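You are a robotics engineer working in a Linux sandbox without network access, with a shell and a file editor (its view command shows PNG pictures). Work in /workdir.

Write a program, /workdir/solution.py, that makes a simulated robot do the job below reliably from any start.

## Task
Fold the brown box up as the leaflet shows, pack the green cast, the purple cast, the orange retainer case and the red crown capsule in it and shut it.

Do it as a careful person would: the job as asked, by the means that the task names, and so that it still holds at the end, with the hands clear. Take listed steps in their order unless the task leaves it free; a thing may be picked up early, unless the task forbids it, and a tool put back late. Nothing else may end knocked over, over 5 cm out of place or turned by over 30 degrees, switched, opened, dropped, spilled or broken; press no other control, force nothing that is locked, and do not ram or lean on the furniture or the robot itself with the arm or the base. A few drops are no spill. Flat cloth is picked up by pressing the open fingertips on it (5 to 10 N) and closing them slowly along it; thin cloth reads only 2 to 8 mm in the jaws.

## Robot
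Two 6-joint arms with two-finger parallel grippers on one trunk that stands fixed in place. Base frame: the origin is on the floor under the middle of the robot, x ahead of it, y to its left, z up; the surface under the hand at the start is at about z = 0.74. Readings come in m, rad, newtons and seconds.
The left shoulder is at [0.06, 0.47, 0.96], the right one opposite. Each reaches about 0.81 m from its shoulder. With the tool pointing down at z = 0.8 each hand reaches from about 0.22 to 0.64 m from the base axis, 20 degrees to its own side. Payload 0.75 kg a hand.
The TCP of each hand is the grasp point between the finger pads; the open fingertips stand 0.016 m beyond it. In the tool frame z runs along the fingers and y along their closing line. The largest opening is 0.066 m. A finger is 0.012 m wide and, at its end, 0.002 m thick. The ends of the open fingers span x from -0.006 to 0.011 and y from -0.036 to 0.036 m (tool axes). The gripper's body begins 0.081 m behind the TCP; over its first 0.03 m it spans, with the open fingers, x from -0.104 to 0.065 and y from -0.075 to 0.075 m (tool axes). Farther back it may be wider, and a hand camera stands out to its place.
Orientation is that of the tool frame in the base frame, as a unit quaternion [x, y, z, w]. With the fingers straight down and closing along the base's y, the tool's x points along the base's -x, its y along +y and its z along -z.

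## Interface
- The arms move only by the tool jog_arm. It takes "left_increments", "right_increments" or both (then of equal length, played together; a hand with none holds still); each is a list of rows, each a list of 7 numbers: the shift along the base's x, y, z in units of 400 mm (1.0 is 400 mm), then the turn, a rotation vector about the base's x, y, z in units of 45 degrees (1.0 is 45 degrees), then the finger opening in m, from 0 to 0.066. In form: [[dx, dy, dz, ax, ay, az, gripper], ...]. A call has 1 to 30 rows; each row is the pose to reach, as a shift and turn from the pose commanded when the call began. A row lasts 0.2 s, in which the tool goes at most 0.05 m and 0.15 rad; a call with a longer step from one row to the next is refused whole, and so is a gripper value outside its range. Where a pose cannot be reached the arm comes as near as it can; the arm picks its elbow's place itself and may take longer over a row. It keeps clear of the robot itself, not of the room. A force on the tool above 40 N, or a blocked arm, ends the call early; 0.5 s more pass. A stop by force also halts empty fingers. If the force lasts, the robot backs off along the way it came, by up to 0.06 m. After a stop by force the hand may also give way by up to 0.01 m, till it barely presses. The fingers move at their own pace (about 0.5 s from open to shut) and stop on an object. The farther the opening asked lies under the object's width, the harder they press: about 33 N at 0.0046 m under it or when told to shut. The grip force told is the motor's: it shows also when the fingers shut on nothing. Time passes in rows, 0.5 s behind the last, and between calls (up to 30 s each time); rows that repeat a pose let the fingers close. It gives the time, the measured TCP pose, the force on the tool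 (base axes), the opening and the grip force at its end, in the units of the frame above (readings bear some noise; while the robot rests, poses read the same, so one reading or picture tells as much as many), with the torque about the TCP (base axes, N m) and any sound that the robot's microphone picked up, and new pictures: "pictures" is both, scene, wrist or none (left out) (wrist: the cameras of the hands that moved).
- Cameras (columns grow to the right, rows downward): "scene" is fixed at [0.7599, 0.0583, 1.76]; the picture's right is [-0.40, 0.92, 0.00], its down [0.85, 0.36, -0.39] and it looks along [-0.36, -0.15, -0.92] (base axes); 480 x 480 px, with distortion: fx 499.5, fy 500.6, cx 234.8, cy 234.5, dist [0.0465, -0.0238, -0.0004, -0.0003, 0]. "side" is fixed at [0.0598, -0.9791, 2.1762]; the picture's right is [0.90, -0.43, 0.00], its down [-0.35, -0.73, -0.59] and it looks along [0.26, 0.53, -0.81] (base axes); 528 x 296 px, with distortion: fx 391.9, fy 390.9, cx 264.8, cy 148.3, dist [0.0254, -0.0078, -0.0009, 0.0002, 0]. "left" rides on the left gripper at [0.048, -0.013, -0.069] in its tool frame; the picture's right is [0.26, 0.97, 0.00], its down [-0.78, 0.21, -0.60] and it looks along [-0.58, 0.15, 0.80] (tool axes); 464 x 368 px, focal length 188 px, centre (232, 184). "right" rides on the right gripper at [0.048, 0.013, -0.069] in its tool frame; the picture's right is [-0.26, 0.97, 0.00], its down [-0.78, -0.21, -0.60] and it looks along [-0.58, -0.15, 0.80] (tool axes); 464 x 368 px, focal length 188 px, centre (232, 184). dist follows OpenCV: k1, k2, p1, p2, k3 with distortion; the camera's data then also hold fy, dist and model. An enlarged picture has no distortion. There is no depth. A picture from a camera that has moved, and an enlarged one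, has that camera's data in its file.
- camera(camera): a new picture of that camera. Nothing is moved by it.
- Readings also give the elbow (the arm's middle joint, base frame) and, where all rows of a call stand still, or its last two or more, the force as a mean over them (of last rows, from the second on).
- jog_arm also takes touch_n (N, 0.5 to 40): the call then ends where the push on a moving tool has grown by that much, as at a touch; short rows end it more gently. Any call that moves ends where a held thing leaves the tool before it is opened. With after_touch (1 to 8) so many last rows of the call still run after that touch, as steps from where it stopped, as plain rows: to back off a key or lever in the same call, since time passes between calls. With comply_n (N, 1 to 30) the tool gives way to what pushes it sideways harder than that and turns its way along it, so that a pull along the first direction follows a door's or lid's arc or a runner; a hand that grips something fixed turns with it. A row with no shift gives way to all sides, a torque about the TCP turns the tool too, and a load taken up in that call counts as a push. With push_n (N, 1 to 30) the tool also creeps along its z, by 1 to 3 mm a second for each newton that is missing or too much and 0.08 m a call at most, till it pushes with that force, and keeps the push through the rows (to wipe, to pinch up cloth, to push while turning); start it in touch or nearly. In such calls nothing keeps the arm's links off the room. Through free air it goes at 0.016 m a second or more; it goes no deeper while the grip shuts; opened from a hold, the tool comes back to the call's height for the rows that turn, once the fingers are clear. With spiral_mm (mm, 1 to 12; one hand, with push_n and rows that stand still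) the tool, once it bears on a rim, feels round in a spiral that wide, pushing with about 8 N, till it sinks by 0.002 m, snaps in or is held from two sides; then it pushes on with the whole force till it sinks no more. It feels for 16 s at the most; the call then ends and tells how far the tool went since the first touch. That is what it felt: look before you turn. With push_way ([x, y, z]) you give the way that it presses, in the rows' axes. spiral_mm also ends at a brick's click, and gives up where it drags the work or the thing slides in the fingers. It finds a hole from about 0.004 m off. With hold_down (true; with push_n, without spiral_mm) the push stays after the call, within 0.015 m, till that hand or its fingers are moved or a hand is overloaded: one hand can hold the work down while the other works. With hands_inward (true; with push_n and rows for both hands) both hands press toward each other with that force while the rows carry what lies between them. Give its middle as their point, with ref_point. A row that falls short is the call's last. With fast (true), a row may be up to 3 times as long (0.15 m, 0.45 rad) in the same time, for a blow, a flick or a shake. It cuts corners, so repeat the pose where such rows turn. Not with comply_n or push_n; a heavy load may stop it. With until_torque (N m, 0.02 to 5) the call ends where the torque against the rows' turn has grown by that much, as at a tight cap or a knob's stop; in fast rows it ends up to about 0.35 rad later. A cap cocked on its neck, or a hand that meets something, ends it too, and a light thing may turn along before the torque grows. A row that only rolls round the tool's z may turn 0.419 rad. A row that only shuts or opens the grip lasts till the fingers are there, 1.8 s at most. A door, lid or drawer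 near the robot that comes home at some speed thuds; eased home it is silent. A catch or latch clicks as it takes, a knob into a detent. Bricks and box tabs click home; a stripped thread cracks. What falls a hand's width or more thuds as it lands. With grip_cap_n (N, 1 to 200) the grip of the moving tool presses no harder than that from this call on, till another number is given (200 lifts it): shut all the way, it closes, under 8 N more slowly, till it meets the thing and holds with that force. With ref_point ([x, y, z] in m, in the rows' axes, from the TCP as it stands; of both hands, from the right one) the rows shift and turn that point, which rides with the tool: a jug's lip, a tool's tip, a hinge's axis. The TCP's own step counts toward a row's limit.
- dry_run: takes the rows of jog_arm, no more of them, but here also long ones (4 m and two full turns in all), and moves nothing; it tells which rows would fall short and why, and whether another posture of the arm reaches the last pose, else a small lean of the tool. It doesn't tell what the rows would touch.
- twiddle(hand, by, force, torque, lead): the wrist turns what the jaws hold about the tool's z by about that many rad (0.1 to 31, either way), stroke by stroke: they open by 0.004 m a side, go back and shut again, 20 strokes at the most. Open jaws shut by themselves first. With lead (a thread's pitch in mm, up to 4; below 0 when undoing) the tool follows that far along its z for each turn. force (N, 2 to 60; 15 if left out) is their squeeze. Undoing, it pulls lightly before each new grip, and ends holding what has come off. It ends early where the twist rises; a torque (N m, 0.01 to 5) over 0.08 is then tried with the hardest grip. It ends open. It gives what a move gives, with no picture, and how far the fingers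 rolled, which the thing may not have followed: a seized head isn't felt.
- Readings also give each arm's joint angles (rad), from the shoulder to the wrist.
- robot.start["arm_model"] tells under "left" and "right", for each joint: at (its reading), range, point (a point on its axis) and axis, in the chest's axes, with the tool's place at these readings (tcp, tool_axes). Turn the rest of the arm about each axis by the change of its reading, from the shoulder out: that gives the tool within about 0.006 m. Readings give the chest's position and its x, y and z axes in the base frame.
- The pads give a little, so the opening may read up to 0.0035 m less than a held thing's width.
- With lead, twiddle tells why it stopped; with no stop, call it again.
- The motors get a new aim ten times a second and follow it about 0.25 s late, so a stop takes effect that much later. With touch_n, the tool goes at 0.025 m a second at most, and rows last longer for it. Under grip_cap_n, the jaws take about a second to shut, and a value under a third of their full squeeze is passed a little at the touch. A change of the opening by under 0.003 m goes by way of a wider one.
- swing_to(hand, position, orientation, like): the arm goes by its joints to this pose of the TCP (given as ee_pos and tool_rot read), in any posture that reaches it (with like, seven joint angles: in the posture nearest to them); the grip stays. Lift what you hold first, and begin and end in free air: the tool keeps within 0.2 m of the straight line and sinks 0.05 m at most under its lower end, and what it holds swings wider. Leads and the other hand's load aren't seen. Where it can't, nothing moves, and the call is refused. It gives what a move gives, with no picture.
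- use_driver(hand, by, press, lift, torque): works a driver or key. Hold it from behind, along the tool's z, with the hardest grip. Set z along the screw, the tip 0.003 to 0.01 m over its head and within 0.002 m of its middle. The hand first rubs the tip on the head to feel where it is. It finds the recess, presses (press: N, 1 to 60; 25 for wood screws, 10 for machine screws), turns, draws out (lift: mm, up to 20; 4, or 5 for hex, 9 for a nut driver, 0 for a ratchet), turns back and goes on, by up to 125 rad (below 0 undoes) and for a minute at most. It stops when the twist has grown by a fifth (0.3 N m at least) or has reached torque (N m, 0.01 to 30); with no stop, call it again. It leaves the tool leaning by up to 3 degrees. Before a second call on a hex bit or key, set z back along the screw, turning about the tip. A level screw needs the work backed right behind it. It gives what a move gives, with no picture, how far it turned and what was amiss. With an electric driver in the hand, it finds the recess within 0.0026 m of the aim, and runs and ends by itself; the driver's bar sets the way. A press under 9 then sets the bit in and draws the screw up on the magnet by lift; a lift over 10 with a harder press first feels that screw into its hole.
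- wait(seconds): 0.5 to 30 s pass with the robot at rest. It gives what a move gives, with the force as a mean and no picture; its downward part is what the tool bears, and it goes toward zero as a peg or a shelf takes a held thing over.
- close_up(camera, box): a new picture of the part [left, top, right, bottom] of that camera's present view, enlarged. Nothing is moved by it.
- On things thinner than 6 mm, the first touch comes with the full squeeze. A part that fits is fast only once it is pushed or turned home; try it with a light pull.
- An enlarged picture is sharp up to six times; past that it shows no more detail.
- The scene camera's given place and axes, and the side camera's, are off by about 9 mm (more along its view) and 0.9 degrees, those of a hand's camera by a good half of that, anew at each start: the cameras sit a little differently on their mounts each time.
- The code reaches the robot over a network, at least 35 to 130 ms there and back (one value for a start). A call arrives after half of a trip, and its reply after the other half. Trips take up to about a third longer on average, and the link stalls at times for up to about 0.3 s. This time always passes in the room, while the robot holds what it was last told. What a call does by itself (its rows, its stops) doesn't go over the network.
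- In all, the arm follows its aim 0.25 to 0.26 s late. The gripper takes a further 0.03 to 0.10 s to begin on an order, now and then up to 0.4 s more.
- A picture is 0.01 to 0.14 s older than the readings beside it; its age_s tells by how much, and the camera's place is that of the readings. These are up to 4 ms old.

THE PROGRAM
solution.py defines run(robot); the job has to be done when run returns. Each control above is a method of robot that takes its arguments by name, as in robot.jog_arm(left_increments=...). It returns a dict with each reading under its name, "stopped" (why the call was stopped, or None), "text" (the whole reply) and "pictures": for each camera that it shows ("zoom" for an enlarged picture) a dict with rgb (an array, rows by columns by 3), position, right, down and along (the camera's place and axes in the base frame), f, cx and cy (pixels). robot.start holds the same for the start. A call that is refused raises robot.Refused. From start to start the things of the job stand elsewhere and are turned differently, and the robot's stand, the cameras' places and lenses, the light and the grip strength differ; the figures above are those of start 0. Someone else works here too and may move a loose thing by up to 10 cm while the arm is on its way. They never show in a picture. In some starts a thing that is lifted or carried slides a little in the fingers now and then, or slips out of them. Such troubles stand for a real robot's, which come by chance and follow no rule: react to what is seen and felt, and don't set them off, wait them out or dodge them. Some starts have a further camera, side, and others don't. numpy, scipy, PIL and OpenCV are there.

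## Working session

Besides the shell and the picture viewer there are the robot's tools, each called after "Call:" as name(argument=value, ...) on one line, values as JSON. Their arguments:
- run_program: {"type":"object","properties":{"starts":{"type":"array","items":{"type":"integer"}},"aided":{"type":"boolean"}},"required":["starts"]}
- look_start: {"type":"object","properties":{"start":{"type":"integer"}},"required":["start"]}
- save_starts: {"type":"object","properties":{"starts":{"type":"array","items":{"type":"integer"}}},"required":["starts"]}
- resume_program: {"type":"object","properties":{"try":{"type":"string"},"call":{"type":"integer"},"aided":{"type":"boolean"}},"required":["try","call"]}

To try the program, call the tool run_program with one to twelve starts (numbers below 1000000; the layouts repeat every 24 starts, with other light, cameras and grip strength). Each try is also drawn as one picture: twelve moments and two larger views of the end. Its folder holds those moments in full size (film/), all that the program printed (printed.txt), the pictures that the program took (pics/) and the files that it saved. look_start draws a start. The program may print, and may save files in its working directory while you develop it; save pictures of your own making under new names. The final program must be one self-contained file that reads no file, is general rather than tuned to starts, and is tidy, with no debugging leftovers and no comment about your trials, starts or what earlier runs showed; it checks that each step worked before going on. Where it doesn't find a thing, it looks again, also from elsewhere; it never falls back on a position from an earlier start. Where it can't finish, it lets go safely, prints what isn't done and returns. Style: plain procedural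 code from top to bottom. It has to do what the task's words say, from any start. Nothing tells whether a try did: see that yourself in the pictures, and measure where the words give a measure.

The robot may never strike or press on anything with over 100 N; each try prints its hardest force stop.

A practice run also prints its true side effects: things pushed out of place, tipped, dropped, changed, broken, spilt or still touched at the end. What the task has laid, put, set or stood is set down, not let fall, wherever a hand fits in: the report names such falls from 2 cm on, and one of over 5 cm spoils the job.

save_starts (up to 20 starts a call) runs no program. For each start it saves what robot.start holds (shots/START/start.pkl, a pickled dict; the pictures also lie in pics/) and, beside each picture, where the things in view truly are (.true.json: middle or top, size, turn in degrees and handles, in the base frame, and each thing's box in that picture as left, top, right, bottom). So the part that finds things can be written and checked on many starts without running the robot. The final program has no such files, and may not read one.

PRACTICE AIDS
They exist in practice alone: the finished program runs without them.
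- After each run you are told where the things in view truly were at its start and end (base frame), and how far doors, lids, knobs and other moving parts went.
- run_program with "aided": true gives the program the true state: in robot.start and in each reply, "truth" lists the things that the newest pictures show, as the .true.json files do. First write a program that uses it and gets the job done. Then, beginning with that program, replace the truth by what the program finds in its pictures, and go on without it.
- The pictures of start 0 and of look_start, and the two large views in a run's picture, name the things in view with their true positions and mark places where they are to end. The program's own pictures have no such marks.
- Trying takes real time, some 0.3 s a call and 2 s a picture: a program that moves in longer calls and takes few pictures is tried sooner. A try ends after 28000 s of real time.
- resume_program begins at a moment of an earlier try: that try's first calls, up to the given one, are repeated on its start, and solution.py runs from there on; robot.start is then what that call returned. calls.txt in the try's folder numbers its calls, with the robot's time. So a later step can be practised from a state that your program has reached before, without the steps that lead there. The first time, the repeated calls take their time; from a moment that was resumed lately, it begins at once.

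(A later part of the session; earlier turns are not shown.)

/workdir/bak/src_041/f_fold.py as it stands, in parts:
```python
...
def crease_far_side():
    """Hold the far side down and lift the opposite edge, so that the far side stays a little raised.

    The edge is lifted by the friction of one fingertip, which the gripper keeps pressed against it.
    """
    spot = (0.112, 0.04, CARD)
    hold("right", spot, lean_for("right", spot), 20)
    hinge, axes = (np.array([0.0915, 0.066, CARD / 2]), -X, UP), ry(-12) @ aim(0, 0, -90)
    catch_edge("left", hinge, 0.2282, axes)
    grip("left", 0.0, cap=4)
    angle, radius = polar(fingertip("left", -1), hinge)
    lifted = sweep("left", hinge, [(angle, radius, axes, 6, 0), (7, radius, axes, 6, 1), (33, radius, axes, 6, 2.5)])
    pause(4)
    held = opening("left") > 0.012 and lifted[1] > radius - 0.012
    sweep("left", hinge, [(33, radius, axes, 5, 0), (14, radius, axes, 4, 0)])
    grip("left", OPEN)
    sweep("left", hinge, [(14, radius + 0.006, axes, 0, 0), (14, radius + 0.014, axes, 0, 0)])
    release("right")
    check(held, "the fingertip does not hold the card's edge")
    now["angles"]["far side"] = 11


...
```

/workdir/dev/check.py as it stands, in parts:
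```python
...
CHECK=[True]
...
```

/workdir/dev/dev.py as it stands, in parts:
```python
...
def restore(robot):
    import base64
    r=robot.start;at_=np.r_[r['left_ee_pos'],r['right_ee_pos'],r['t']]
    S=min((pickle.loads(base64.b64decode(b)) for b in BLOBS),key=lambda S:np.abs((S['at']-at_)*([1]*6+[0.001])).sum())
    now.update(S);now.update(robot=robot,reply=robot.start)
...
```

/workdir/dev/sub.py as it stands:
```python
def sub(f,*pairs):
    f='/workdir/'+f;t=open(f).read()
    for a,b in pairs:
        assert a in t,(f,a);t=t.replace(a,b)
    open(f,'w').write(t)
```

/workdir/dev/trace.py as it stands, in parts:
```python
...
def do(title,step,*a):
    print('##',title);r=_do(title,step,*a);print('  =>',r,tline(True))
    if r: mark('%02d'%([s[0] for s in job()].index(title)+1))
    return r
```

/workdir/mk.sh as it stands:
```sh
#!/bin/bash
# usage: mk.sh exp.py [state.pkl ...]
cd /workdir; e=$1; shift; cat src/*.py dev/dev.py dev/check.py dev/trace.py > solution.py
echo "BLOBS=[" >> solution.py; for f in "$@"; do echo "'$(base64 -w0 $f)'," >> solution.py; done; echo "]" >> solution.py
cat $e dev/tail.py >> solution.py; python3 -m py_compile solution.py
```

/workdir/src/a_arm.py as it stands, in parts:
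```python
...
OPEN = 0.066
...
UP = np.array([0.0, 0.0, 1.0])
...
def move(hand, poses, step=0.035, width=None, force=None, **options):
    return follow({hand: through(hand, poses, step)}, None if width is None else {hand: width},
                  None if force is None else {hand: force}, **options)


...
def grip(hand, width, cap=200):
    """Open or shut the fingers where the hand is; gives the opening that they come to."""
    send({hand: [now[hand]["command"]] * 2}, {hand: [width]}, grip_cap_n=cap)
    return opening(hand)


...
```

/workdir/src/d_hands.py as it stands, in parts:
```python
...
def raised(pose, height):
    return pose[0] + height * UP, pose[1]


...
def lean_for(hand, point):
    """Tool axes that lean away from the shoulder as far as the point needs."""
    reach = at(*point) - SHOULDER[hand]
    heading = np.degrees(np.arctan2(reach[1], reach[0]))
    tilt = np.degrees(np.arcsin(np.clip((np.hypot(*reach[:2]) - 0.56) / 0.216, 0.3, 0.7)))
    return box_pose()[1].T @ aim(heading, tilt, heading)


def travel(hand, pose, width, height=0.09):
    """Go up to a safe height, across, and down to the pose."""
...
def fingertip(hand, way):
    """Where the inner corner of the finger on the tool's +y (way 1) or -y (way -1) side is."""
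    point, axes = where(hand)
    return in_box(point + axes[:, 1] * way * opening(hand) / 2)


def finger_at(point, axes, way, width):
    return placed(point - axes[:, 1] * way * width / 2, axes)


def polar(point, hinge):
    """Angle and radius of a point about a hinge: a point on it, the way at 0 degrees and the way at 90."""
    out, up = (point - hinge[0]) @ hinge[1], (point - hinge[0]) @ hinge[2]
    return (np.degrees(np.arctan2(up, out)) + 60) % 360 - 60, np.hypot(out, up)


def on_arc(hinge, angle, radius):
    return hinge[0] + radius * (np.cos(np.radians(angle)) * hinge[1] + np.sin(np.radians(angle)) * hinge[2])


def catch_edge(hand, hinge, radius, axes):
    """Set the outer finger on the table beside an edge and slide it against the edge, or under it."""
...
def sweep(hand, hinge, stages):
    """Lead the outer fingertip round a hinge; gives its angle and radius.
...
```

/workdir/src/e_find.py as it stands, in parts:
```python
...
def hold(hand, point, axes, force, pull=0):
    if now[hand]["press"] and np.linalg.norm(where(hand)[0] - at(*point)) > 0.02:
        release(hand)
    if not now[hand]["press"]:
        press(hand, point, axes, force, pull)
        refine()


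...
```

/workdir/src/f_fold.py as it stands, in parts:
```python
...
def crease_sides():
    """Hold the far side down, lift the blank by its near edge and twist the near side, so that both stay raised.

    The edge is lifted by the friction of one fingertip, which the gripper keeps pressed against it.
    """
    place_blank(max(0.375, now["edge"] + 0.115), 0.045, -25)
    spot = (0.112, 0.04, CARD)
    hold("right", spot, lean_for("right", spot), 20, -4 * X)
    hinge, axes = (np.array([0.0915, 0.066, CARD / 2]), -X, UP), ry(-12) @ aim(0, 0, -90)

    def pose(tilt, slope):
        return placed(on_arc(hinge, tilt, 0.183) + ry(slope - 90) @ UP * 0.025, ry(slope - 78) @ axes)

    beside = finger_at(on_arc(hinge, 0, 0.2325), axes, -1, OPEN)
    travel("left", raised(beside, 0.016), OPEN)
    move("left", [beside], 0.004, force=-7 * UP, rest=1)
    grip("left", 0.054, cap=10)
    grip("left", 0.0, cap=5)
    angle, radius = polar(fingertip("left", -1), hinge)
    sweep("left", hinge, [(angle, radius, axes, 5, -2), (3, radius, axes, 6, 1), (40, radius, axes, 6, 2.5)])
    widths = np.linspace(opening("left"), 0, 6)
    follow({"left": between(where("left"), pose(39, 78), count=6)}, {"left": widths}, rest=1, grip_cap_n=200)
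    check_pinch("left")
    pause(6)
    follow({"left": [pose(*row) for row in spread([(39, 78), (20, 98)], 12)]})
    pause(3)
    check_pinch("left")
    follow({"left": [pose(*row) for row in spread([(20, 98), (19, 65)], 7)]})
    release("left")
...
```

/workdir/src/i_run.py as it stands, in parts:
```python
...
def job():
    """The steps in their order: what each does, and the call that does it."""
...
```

```bash
cd /workdir && PYTHONPATH=dev python3 - <<'E'
from sub import sub
sub('src/f_fold.py',('''    hold("right", spot, lean_for("right", spot), 20, -4 * X)
''','''    hold("right", spot, lean_for("right", spot), 18)
'''),('''    beside = finger_at(on_arc(hinge, 0, 0.2325), axes, -1, OPEN)
    travel("left", raised(beside, 0.016), OPEN)
    move("left", [beside], 0.004, force=-7 * UP, rest=1)
    grip("left", 0.054, cap=10)
    grip("left", 0.0, cap=5)
    angle, radius = polar(fingertip("left", -1), hinge)
    sweep("left", hinge, [(angle, radius, axes, 5, -2), (3, radius, axes, 6, 1), (40, radius, axes, 6, 2.5)])
''','''    catch_edge("left", hinge, 0.2282, axes)
    grip("left", 0.0, cap=4)
    angle, radius = polar(fingertip("left", -1), hinge)
    sweep("left", hinge, [(angle, radius, axes, 6, 0), (7, radius, axes, 6, 1), (40, radius, axes, 6, 2.5)])
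'''))
E
cat > tmp/x.py <<'E'
CHECK[0]=False
def run(robot):
    restore(robot)
    for st in job()[1:4]:
        if not do(*st): break
E
./mk.sh tmp/x.py runs/042_start{0,5,12,17,22,2,7,14}/state_01.pkl
for s in 0 5 12 17 22 2 7 14; do t=$(grep 'MARK 01' runs/042_start$s/log.txt | awk '{print $4}'); echo $s $t $(grep -n wait runs/042_start$s/calls.txt | head -2); done; cat dev/check.py | head -40
```

```text
0 65.2 45:45 65.2 s wait
5 63.3 45:45 63.3 s wait
12 65.2 45:45 65.2 s wait 162:162 319.0 s wait
17 65.4 45:45 65.4 s wait
22 66.2 45:45 66.2 s wait
2 66.7 45:45 66.7 s wait
7 63.5 45:45 63.5 s wait
14 61.5 45:45 61.5 s wait

# gripper as boxes in the hand's frame (origin midway between the fingertip ends)
def gboxes(w):
    B={'rail':([-0.033,-0.052,-0.135],[0.03,0.052,-0.097]),'dummy':([-0.107,-0.022,-0.145],[-0.03,0.022,-0.097]),
       'cam':([0.035,-0.028,-0.105],[0.062,0.028,-0.078]),'motor':([-0.03,-0.03,-0.24],[0.03,0.03,-0.135])}
    return {k:(np.array(a),np.array(b)) for k,(a,b) in B.items()}
def gpoints(w):
    P={}
    for k,(a,b) in gboxes(w).items():
        g=np.stack(np.meshgrid(*[np.linspace(a[i],b[i],max(2,int((b[i]-a[i])/0.008))) for i in range(3)],indexing='ij'),-1).reshape(-1,3)
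        P[k]=g[((g==a)|(g==b)).any(1)]
    F=[]
    for d in np.r_[0:0.03:0.002,0.03:0.1:0.005]:
        hx=min(0.006+0.36*d,0.03);yi=min(0.105*d,0.008);yo=0.002+0.385*d
        for s in(-1,1):
            for x in np.linspace(-hx,hx,7):
                for y in (yi,(yi+yo)/2,yo): F.append([x,s*(w/2+y),-d])
    F=np.array(F);P['tip']=F[F[:,2]>-0.03];P['finger']=F[F[:,2]<=-0.03];return P
def clearance(hand,pose,w,other=None,angles=None):
    out={};PP=panel_poses(angles=angles)
    for k,g in gpoints(w).items():
        p=g@pose[1].T+pose[0]
        out[k,'table']=(p[:,2]-TABLE).min()
        out[k,'platform']=np.maximum(p[:,0]-0.17,p[:,2]-0.83).min()-0.015
        out[k,'tray']=np.maximum(p[:,1]+0.195,p[:,2]-0.773).min()
        for n,(o,a) in PP.items(): out[k,n]=(((p-o)@a)@PANELS[n]['normals'].T-PANELS[n]['limits']).max(1).min()
        if other:
            q=(p-other[0])@other[1]
            for k2,(a,b) in {**gboxes(0),'fingers':(np.array([-0.02,-0.03,-0.1]),np.array([0.02,0.03,-0.03]))}.items(): out[k,'other '+k2]=np.linalg.norm(np.maximum(0,np.maximum(a-q,q-b)),axis=1).min()-0.015
    return out
_follow=follow
CHECK=[True]
def follow(paths,grips=None,forces=None,rest=0,**o):
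    for h,path in paths.items():
        if not CHECK[0]: break
        G=np.atleast_1d((grips or {}).get(h,now[h]['grip']));oh=[x for x in HANDS if x!=h][0];worst={}
        for i in sorted(set(range(0,len(path),3))|{len(path)-1}):
            op=paths[oh][min(i,len(paths[oh])-1)] if oh in paths else where(oh)
            for k,v in clearance(h,path[i],G[min(i,len(G)-1)],op).items(): worst[k]=min(v,worst.get(k,9))
        bad={k:v for k,v in worst.items() if v<(-0.0025 if k[0]=='finger' and ('ear' in k[1] or 'side' in k[1]) else 0.003) and not(k[0]=='tip' and not k[1].startswith('other')) and not(k[0]=='finger' and v>-0.002 and k[1] in('front wall','wall top','inner wall','lid','flap'))}
```

Call:
resume_program(try="042_start0", call=45, aided=true)

```text
start 0: the program ran to its end; ended at 351 s after 137 calls; force stops 0; side effects: none; picture: runs/044_start0/film.png
truly, at the start (base frame, m): brown box middle [0.437, 0.029, 0.741], turned 0.0 degrees; green cast middle [0.442, -0.235, 0.758], turned -87.0 degrees; brown box inside top [0.437, 0.031, 0.743], turned 0.0 degrees; purple cast middle [0.549, -0.313, 0.758], turned -87.0 degrees; orange retainer case middle [0.545, -0.227, 0.757], turned -87.0 degrees; red crown capsule middle [0.449, -0.323, 0.755], turned -87.0 degrees; brown box left side middle [0.323, 0.029, 0.741], turned to 0.0 degrees (shut 90.0, open 0.0); brown box left back ear middle [0.324, 0.133, 0.741], turned to 0.0 degrees (shut 90.0, open 0.0); brown box back wall middle [0.438, 0.133, 0.741], turned to -0.0 degrees (shut 90.0, open 0.0); dispatch tray middle [0.496, -0.274, 0.746], turned -87.0 degrees; brown box left front ear middle [0.323, -0.078, 0.741], turned to -0.0 degrees (shut 90.0, open 0.0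); brown box front wall middle [0.437, -0.075, 0.741], turned to -0.0 degrees (shut 90.0, open 0.0); brown box inner wall middle [0.437, -0.127, 0.741], turned to 0.0 degrees (shut 90.0, open 0.0); brown box wall top middle [0.437, -0.101, 0.741], turned to -0.0 degrees (shut 90.0, open 0.0); brown box left lid wing middle [0.334, 0.235, 0.741], turned to 0.0 degrees (shut 90.0, open 0.0); brown box lid middle [0.438, 0.232, 0.741], turned to 0.0 degrees (shut 90.0, open 0.0)
truly, at the end (base frame, m): brown box middle [0.377, 0.035, 0.741], turned -26.0 degrees; green cast middle [0.442, -0.235, 0.758], turned -87.0 degrees; brown box inside top [0.377, 0.036, 0.743], turned -26.0 degrees; purple cast middle [0.549, -0.313, 0.758], turned -87.0 degrees; orange retainer case middle [0.545, -0.227, 0.757], turned -87.0 degrees; red crown capsule middle [0.449, -0.323, 0.755], turned -87.0 degrees; brown box inner wall middle [0.307, -0.104, 0.742], turned to -0.0 degrees (shut 90.0, open 0.0); brown box wall top middle [0.319, -0.082, 0.742], turned to 0.7 degrees (shut 90.0, open 0.0); brown box front wall middle [0.33, -0.059, 0.742], turned to 0.3 degrees (shut 90.0, open 0.0); brown box right front ear middle [0.419, -0.104, 0.764], turned to -15.1 degrees (shut 90.0, open 0.0); brown box left front ear middle [0.238, -0.013, 0.764], turned to -21.7 degrees (shut 90.0, open 0.0); brown box left side middle [0.294, 0.076, 0.764], turned to 88.7 degrees (shut 90.0, open 0.0); brown box right side middle [0.459, -0.007, 0.764], turned to 87.3 degrees (shut 90.0, open 0.0); dispatch tray middle [0.496, -0.274, 0.746], turned -87.0 degrees; brown box back wall middle [0.423, 0.128, 0.742], turned to 0.1 degrees (shut 90.0, open 0.0); brown box left back ear middle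 [0.331, 0.171, 0.764], turned to -21.8 degrees (shut 90.0, open 0.0)
truly, parts that move: brown box left side turns from 90 (shut) to 0 (open) degrees: 0 at the start, -0.1 to 150.4 on the way, 88.7 at the end; brown box left back ear turns from 90 (shut) to 0 (open) degrees: 0 at the start, -45.1 to 0.1 on the way, -21.8 at the end; brown box back wall turns from 90 (shut) to 0 (open) degrees: -0 at the start, -0.1 to 13.7 on the way, 0.1 at the end; brown box left front ear turns from 90 (shut) to 0 (open) degrees: -0 at the start, -45.2 to 0.1 on the way, -21.7 at the end; brown box front wall turns from 90 (shut) to 0 (open) degrees: -0 at the start, -0.1 to 1.9 on the way, 0.3 at the end; brown box inner wall turns from 90 (shut) to 0 (open) degrees: 0 at the start, 0 to 0 on the way, -0 at the end; brown box wall top turns from 90 (shut) to 0 (open) degrees: -0 at the start, -0 to 0.9 on the way, 0.7 at the end; brown box left lid wing turns from 90 (shut) to 0 (open) degrees: 0 at the start, 0 to 0.4 on the way, 0.3 at the end
```

Call:
resume_program(try="042_start5", call=45, aided=true)

```text
start 5: the program ran to its end; ended at 367 s after 154 calls; force stops 0; side effects: none; picture: runs/045_start5/film.png
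truly, at the start (base frame, m): brown box middle [0.394, 0.043, 0.741], turned -17.0 degrees; green cast middle [0.462, -0.225, 0.758], turned -93.0 degrees; brown box inside top [0.394, 0.045, 0.743], turned -17.0 degrees; purple cast middle [0.559, -0.314, 0.758], turned -93.0 degrees; orange retainer case middle [0.565, -0.228, 0.757], turned -93.0 degrees; red crown capsule middle [0.459, -0.314, 0.755], turned -93.0 degrees; brown box left side middle [0.285, 0.076, 0.741], turned to 0.0 degrees (shut 90.0, open 0.0); dispatch tray middle [0.511, -0.269, 0.746], turned -93.0 degrees; brown box front wall middle [0.364, -0.057, 0.741], turned to -0.0 degrees (shut 90.0, open 0.0); brown box left front ear middle [0.254, -0.026, 0.741], turned to -0.0 degrees (shut 90.0, open 0.0); brown box wall top middle [0.357, -0.082, 0.741], turned to -0.0 degrees (shut 90.0, open 0.0); brown box back wall middle [0.424, 0.143, 0.741], turned to -0.0 degrees (shut 90.0, open 0.0); brown box left back ear middle [0.315, 0.175, 0.741], turned to 0.0 degrees (shut 90.0, open 0.0); brown box inner wall middle [0.349, -0.106, 0.741], turned to 0.0 degrees (shut 90.0, open 0.0); brown box right side middle [0.503, 0.01, 0.741], turned to 0.0 degrees (shut 90.0, open 0.0); brown box right front ear middle [0.472, -0.092, 0.741], turned to -0.0 degrees (shut 90.0, open 0.0)
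truly, at the end (base frame, m): brown box middle [0.374, 0.037, 0.741], turned -27.0 degrees; green cast middle [0.462, -0.225, 0.758], turned -93.0 degrees; brown box inside top [0.375, 0.038, 0.743], turned -27.0 degrees; purple cast middle [0.559, -0.314, 0.758], turned -93.0 degrees; orange retainer case middle [0.565, -0.228, 0.757], turned -93.0 degrees; red crown capsule middle [0.459, -0.314, 0.755], turned -93.0 degrees; brown box inner wall middle [0.304, -0.102, 0.742], turned to -0.0 degrees (shut 90.0, open 0.0); brown box wall top middle [0.315, -0.079, 0.742], turned to 0.7 degrees (shut 90.0, open 0.0); brown box front wall middle [0.327, -0.056, 0.742], turned to 0.0 degrees (shut 90.0, open 0.0); brown box left front ear middle [0.238, -0.013, 0.764], turned to -12.9 degrees (shut 90.0, open 0.0); brown box right front ear middle [0.422, -0.102, 0.765], turned to -31.4 degrees (shut 90.0, open 0.0); brown box left side middle [0.291, 0.079, 0.764], turned to 86.5 degrees (shut 90.0, open 0.0); brown box right side middle [0.455, -0.004, 0.764], turned to 92.0 degrees (shut 90.0, open 0.0); brown box left lid wing middle [0.374, 0.268, 0.742], turned to 0.3 degrees (shut 90.0, open 0.0); brown box back wall middle [0.421, 0.13, 0.742], turned to 0.1 degrees (shut 90.0, open 0.0); brown box left back ear middle [0.332, 0.173, 0.764], turned to -12.9 degrees (shut 90.0, open 0.0)
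truly, parts that move: brown box left side turns from 90 (shut) to 0 (open) degrees: 0 at the start, 0 to 147.1 on the way, 86.5 at the end; brown box front wall turns from 90 (shut) to 0 (open) degrees: -0 at the start, -0.1 to 1.8 on the way, 0 at the end; brown box left front ear turns from 90 (shut) to 0 (open) degrees: -0 at the start, -29.2 to 0.1 on the way, -12.9 at the end; brown box wall top turns from 90 (shut) to 0 (open) degrees: -0 at the start, -0 to 0.8 on the way, 0.7 at the end; brown box back wall turns from 90 (shut) to 0 (open) degrees: -0 at the start, -0.2 to 13.6 on the way, 0.1 at the end; brown box left back ear turns from 90 (shut) to 0 (open) degrees: 0 at the start, -29.2 to 0.2 on the way, -12.9 at the end; brown box inner wall turns from 90 (shut) to 0 (open) degrees: 0 at the start, 0 to 0 on the way, -0 at the end; brown box right side turns from 90 (shut) to 0 (open) degrees: 0 at the start, 0 to 154.2 on the way, 92 at the end
```

```bash
cd /workdir && cat runs/044_start0/log.txt | cut -c1-170; echo; cat runs/045_start5/log.txt | cut -c1-170
```

```text
## crease the sides
   look  (395.5 32.9 -318.8) d(5 0 0.3)
   look  (376.9 43.7 -427.9) d(5 -1 -0.5)
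   refine   d(5 -0 -0.4)
   catch_edge left (-76.4 227.4) w66.1 
   grip left 65.4  
   sweep left (44 212.3) w33.8 d(5 -3 -0.4) tilt2
Trying to crease the sides: the left hand has no hold of the card.
   look  (375.5 40.1 -433.0) d(6 -0 -0.2)
   refine   d(5 -1 0.1) tilt2
   catch_edge left (22.9 225.2) w66.1 
   grip left 65.0  
   sweep left (43 214.8) w41.4 d(28 -13 0.1) tilt43 fs=43 ns=6 bw=14 fw=5
   check_pinch left  w2.7 d(26 -12 0.1) tilt41 fs=40 ns=30
   check_pinch left  w1.9 d(10 -4 0.1) tilt21 fs=21 ns=76 bw=4 lid=4
   look  (373.6 37.0 -442.1) d(4 0 -0.7) lid=0
  => True d(4 0 -0.7)
MARK 02 t 231.5
## fold up the far side
   refine   d(4 0 -0.7) bw=0 ns=41 fs=14
   sweep right (140 35.0) w66.1 d(4 0 -0.7) ffe=-16 fs=143 fbe=-16
   sweep right (143 35.4) w66.1 d(4 0 -0.7) ffe=-25 fs=146 fbe=-25
   sweep right (145 35.5) w66.1 d(4 0 -0.7) ffe=-30 fbe=-30
   bend right   d(3 0 -0.7)
   sweep right (67 58.3) w65.7 d(3 0 -0.7) ffe=-15 fs=87 fbe=-15
   look  (371.7 37.8 -450.5) d(5 -1 -0.2)
   find_angle far side 90  
  => True d(5 -1 -0.2)
MARK 03 t 293.5
## fold up the near side
   refine   d(6 -0 -0.2)
   sweep left (142 36.4) w66.1 d(6 -1 -0.2) nbe=-22 ns=146 nfe=-22
   sweep left (146 36.6) w66.1 d(6 -1 -0.2) nbe=-37 ns=150 nfe=-37
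   bend left   d(6 -2 -0.2) nbe=-43 nfe=-43
   sweep left (69 61.0) w66.1 d(6 -2 -0.2) nbe=-22 ns=89 nfe=-22
   look  (371.2 35.2 -461.8) d(6 -0 0.5)
   find_angle near side 90  
  => True d(6 -0 0.5)
MARK 04 t 351.4

## crease the sides
   look  (382.1 35.2 -393.0) d(1 -3 -0.5)
   refine   d(1 -4 -0.5)
   catch_edge left (-374.3 226.6) w65.9 
   grip left 65.9  
   sweep left (40 226.4) w65.1 d(20 -14 -0.5) tilt39 fs=39 ns=7 bw=12 fw=4
Trying to crease the sides: the left hand has no hold of the card.
   look  (381.9 29.6 -381.4) d(0 -4 -1.1)
   look  (373.4 47.4 -433.0) d(1 -3 -1.2) bw=-0
   refine   d(1 -3 -0.7) tilt4 fs=4 fw=1 ns=14
   catch_edge left (-44.2 218.4) w65.9 
   grip left 53.3  
   sweep left (45 197.9) w11.8 d(24 -17 -0.7) tilt43 fs=43 ns=27 bw=14 fw=5
   check_pinch left  w3.0 d(20 -15 -0.7) tilt40 fs=40 ns=31
   check_pinch left  w1.9 d(6 -7 -0.7) tilt22 fs=22 ns=74 bw=5 lid=3
   look  (367.7 45.3 -451.5) d(1 -3 -1.1) lid=-0 bw=0
  => True d(1 -3 -1.1)
MARK 02 t 221.1
## fold up the far side
   refine   d(1 -3 -1.1) ns=40 fs=14
   sweep right (138 36.3) w65.9 d(1 -3 -1.1) ffe=-15 fs=143 fbe=-15
   sweep right (143 36.5) w65.9 d(1 -3 -1.1) ffe=-28 fs=147 fbe=-28
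   sweep right (146 36.0) w65.9 d(1 -3 -1.1) ffe=-40 fs=150 fbe=-40
   bend right   d(1 -3 -1.1) ffe=-58 fs=154 fbe=-58
   sweep right (67 59.0) w65.9 d(1 -3 -1.1) ffe=-32 fs=92 fbe=-32
   look  (366.7 45.7 -456.8) d(2 -4 -0.8)
   find_angle far side 90  
  => True d(2 -4 -0.8)
MARK 03 t 280.5
## fold up the near side
   look  (372.8 43.0 -446.5) d(2 -4 -0.4)
   refine   d(2 -4 -0.2)
   sweep left (143 38.8) w65.9 d(2 -5 -0.2) nbe=-18 ns=144 nfe=-18
   sweep left (146 38.7) w65.9 d(2 -5 -0.2) nbe=-28 ns=147 nfe=-28
   bend left   d(2 -6 -1.2)
   sweep left (69 60.9) w65.5 d(2 -6 -1.2) nbe=-13 ns=87 nfe=-13
   look  (371.7 40.6 -456.8) d(2 -4 -0.8)
   find_angle near side 85  
  => True d(2 -4 -0.8)
MARK 04 t 366.8
```

```bash
cd /workdir && for r in 044_start0 045_start5 041_start17 041_start22 041_start0 042_start0 042_start5; do echo $r $(stat -c '%w | %y' runs/$r | cut -c12-19,39-58) $(ls -lt --time-style=full-iso runs/$r/pics | tail -1 | awk '{print $7}' | cut -c1-8) $(ls -lt --time-style=full-iso runs/$r/pics | sed -n 2p | awk '{print $7}'| cut -c1-8) $(tail -1 runs/$r/calls.txt); done; ls -l --time-style=full-iso runs/044_start0 runs/045_start5 | cut -c30-
```

```text
044_start0 17:17:332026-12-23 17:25:40. 00:00:00 00:00:00 182 351.4 s wait
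045_start5 17:26:052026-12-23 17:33:53. 00:00:00 00:00:00 199 366.8 s wait
041_start17 15:49:552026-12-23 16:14:16. 00:00:00 00:00:00 544 1044.5 s jog_arm
041_start22 15:50:152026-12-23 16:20:01. 00:00:00 00:00:00 682 1399.8 s jog_arm
041_start0 15:49:562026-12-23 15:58:13. 00:00:00 00:00:00 185 356.9 s jog_arm
042_start0 16:38:442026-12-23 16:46:23. 00:00:00 00:00:00 194 371.6 s jog_arm
042_start5 16:38:242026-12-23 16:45:35. 00:00:00 00:00:00 169 329.5 s jog_arm


464 1970-01-01 00:00:00.000000000 +0000 calls.txt
096 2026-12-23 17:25:40.403017797 +0000 film
530 1970-01-01 00:00:00.000000000 +0000 film.png
584 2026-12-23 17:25:23.734509687 +0000 log.txt
096 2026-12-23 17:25:22.582640484 +0000 pics
  0 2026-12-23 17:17:33.961481354 +0000 printed.txt
072 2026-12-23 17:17:33.477561251 +0000 solution.py
144 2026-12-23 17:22:16.328855347 +0000 state_02.pkl
185 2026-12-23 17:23:52.785164959 +0000 state_03.pkl
228 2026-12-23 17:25:23.734509687 +0000 state_04.pkl



803 1970-01-01 00:00:00.000000000 +0000 calls.txt
096 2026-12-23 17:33:53.810995639 +0000 film
578 1970-01-01 00:00:00.000000000 +0000 film.png
706 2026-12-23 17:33:39.723422836 +0000 log.txt
096 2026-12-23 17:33:38.920938698 +0000 pics
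  0 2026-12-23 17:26:05.907019938 +0000 printed.txt
072 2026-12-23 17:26:05.365059630 +0000 solution.py
144 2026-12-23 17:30:57.399770105 +0000 state_02.pkl
185 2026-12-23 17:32:08.753601509 +0000 state_03.pkl
228 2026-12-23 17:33:39.723422836 +0000 state_04.pkl
```

```bash
cd /workdir && cat tmp/e.py && ./mk.sh tmp/e.py && cp -r src bak/src_046
```

```text
CHECK[0]=False
```

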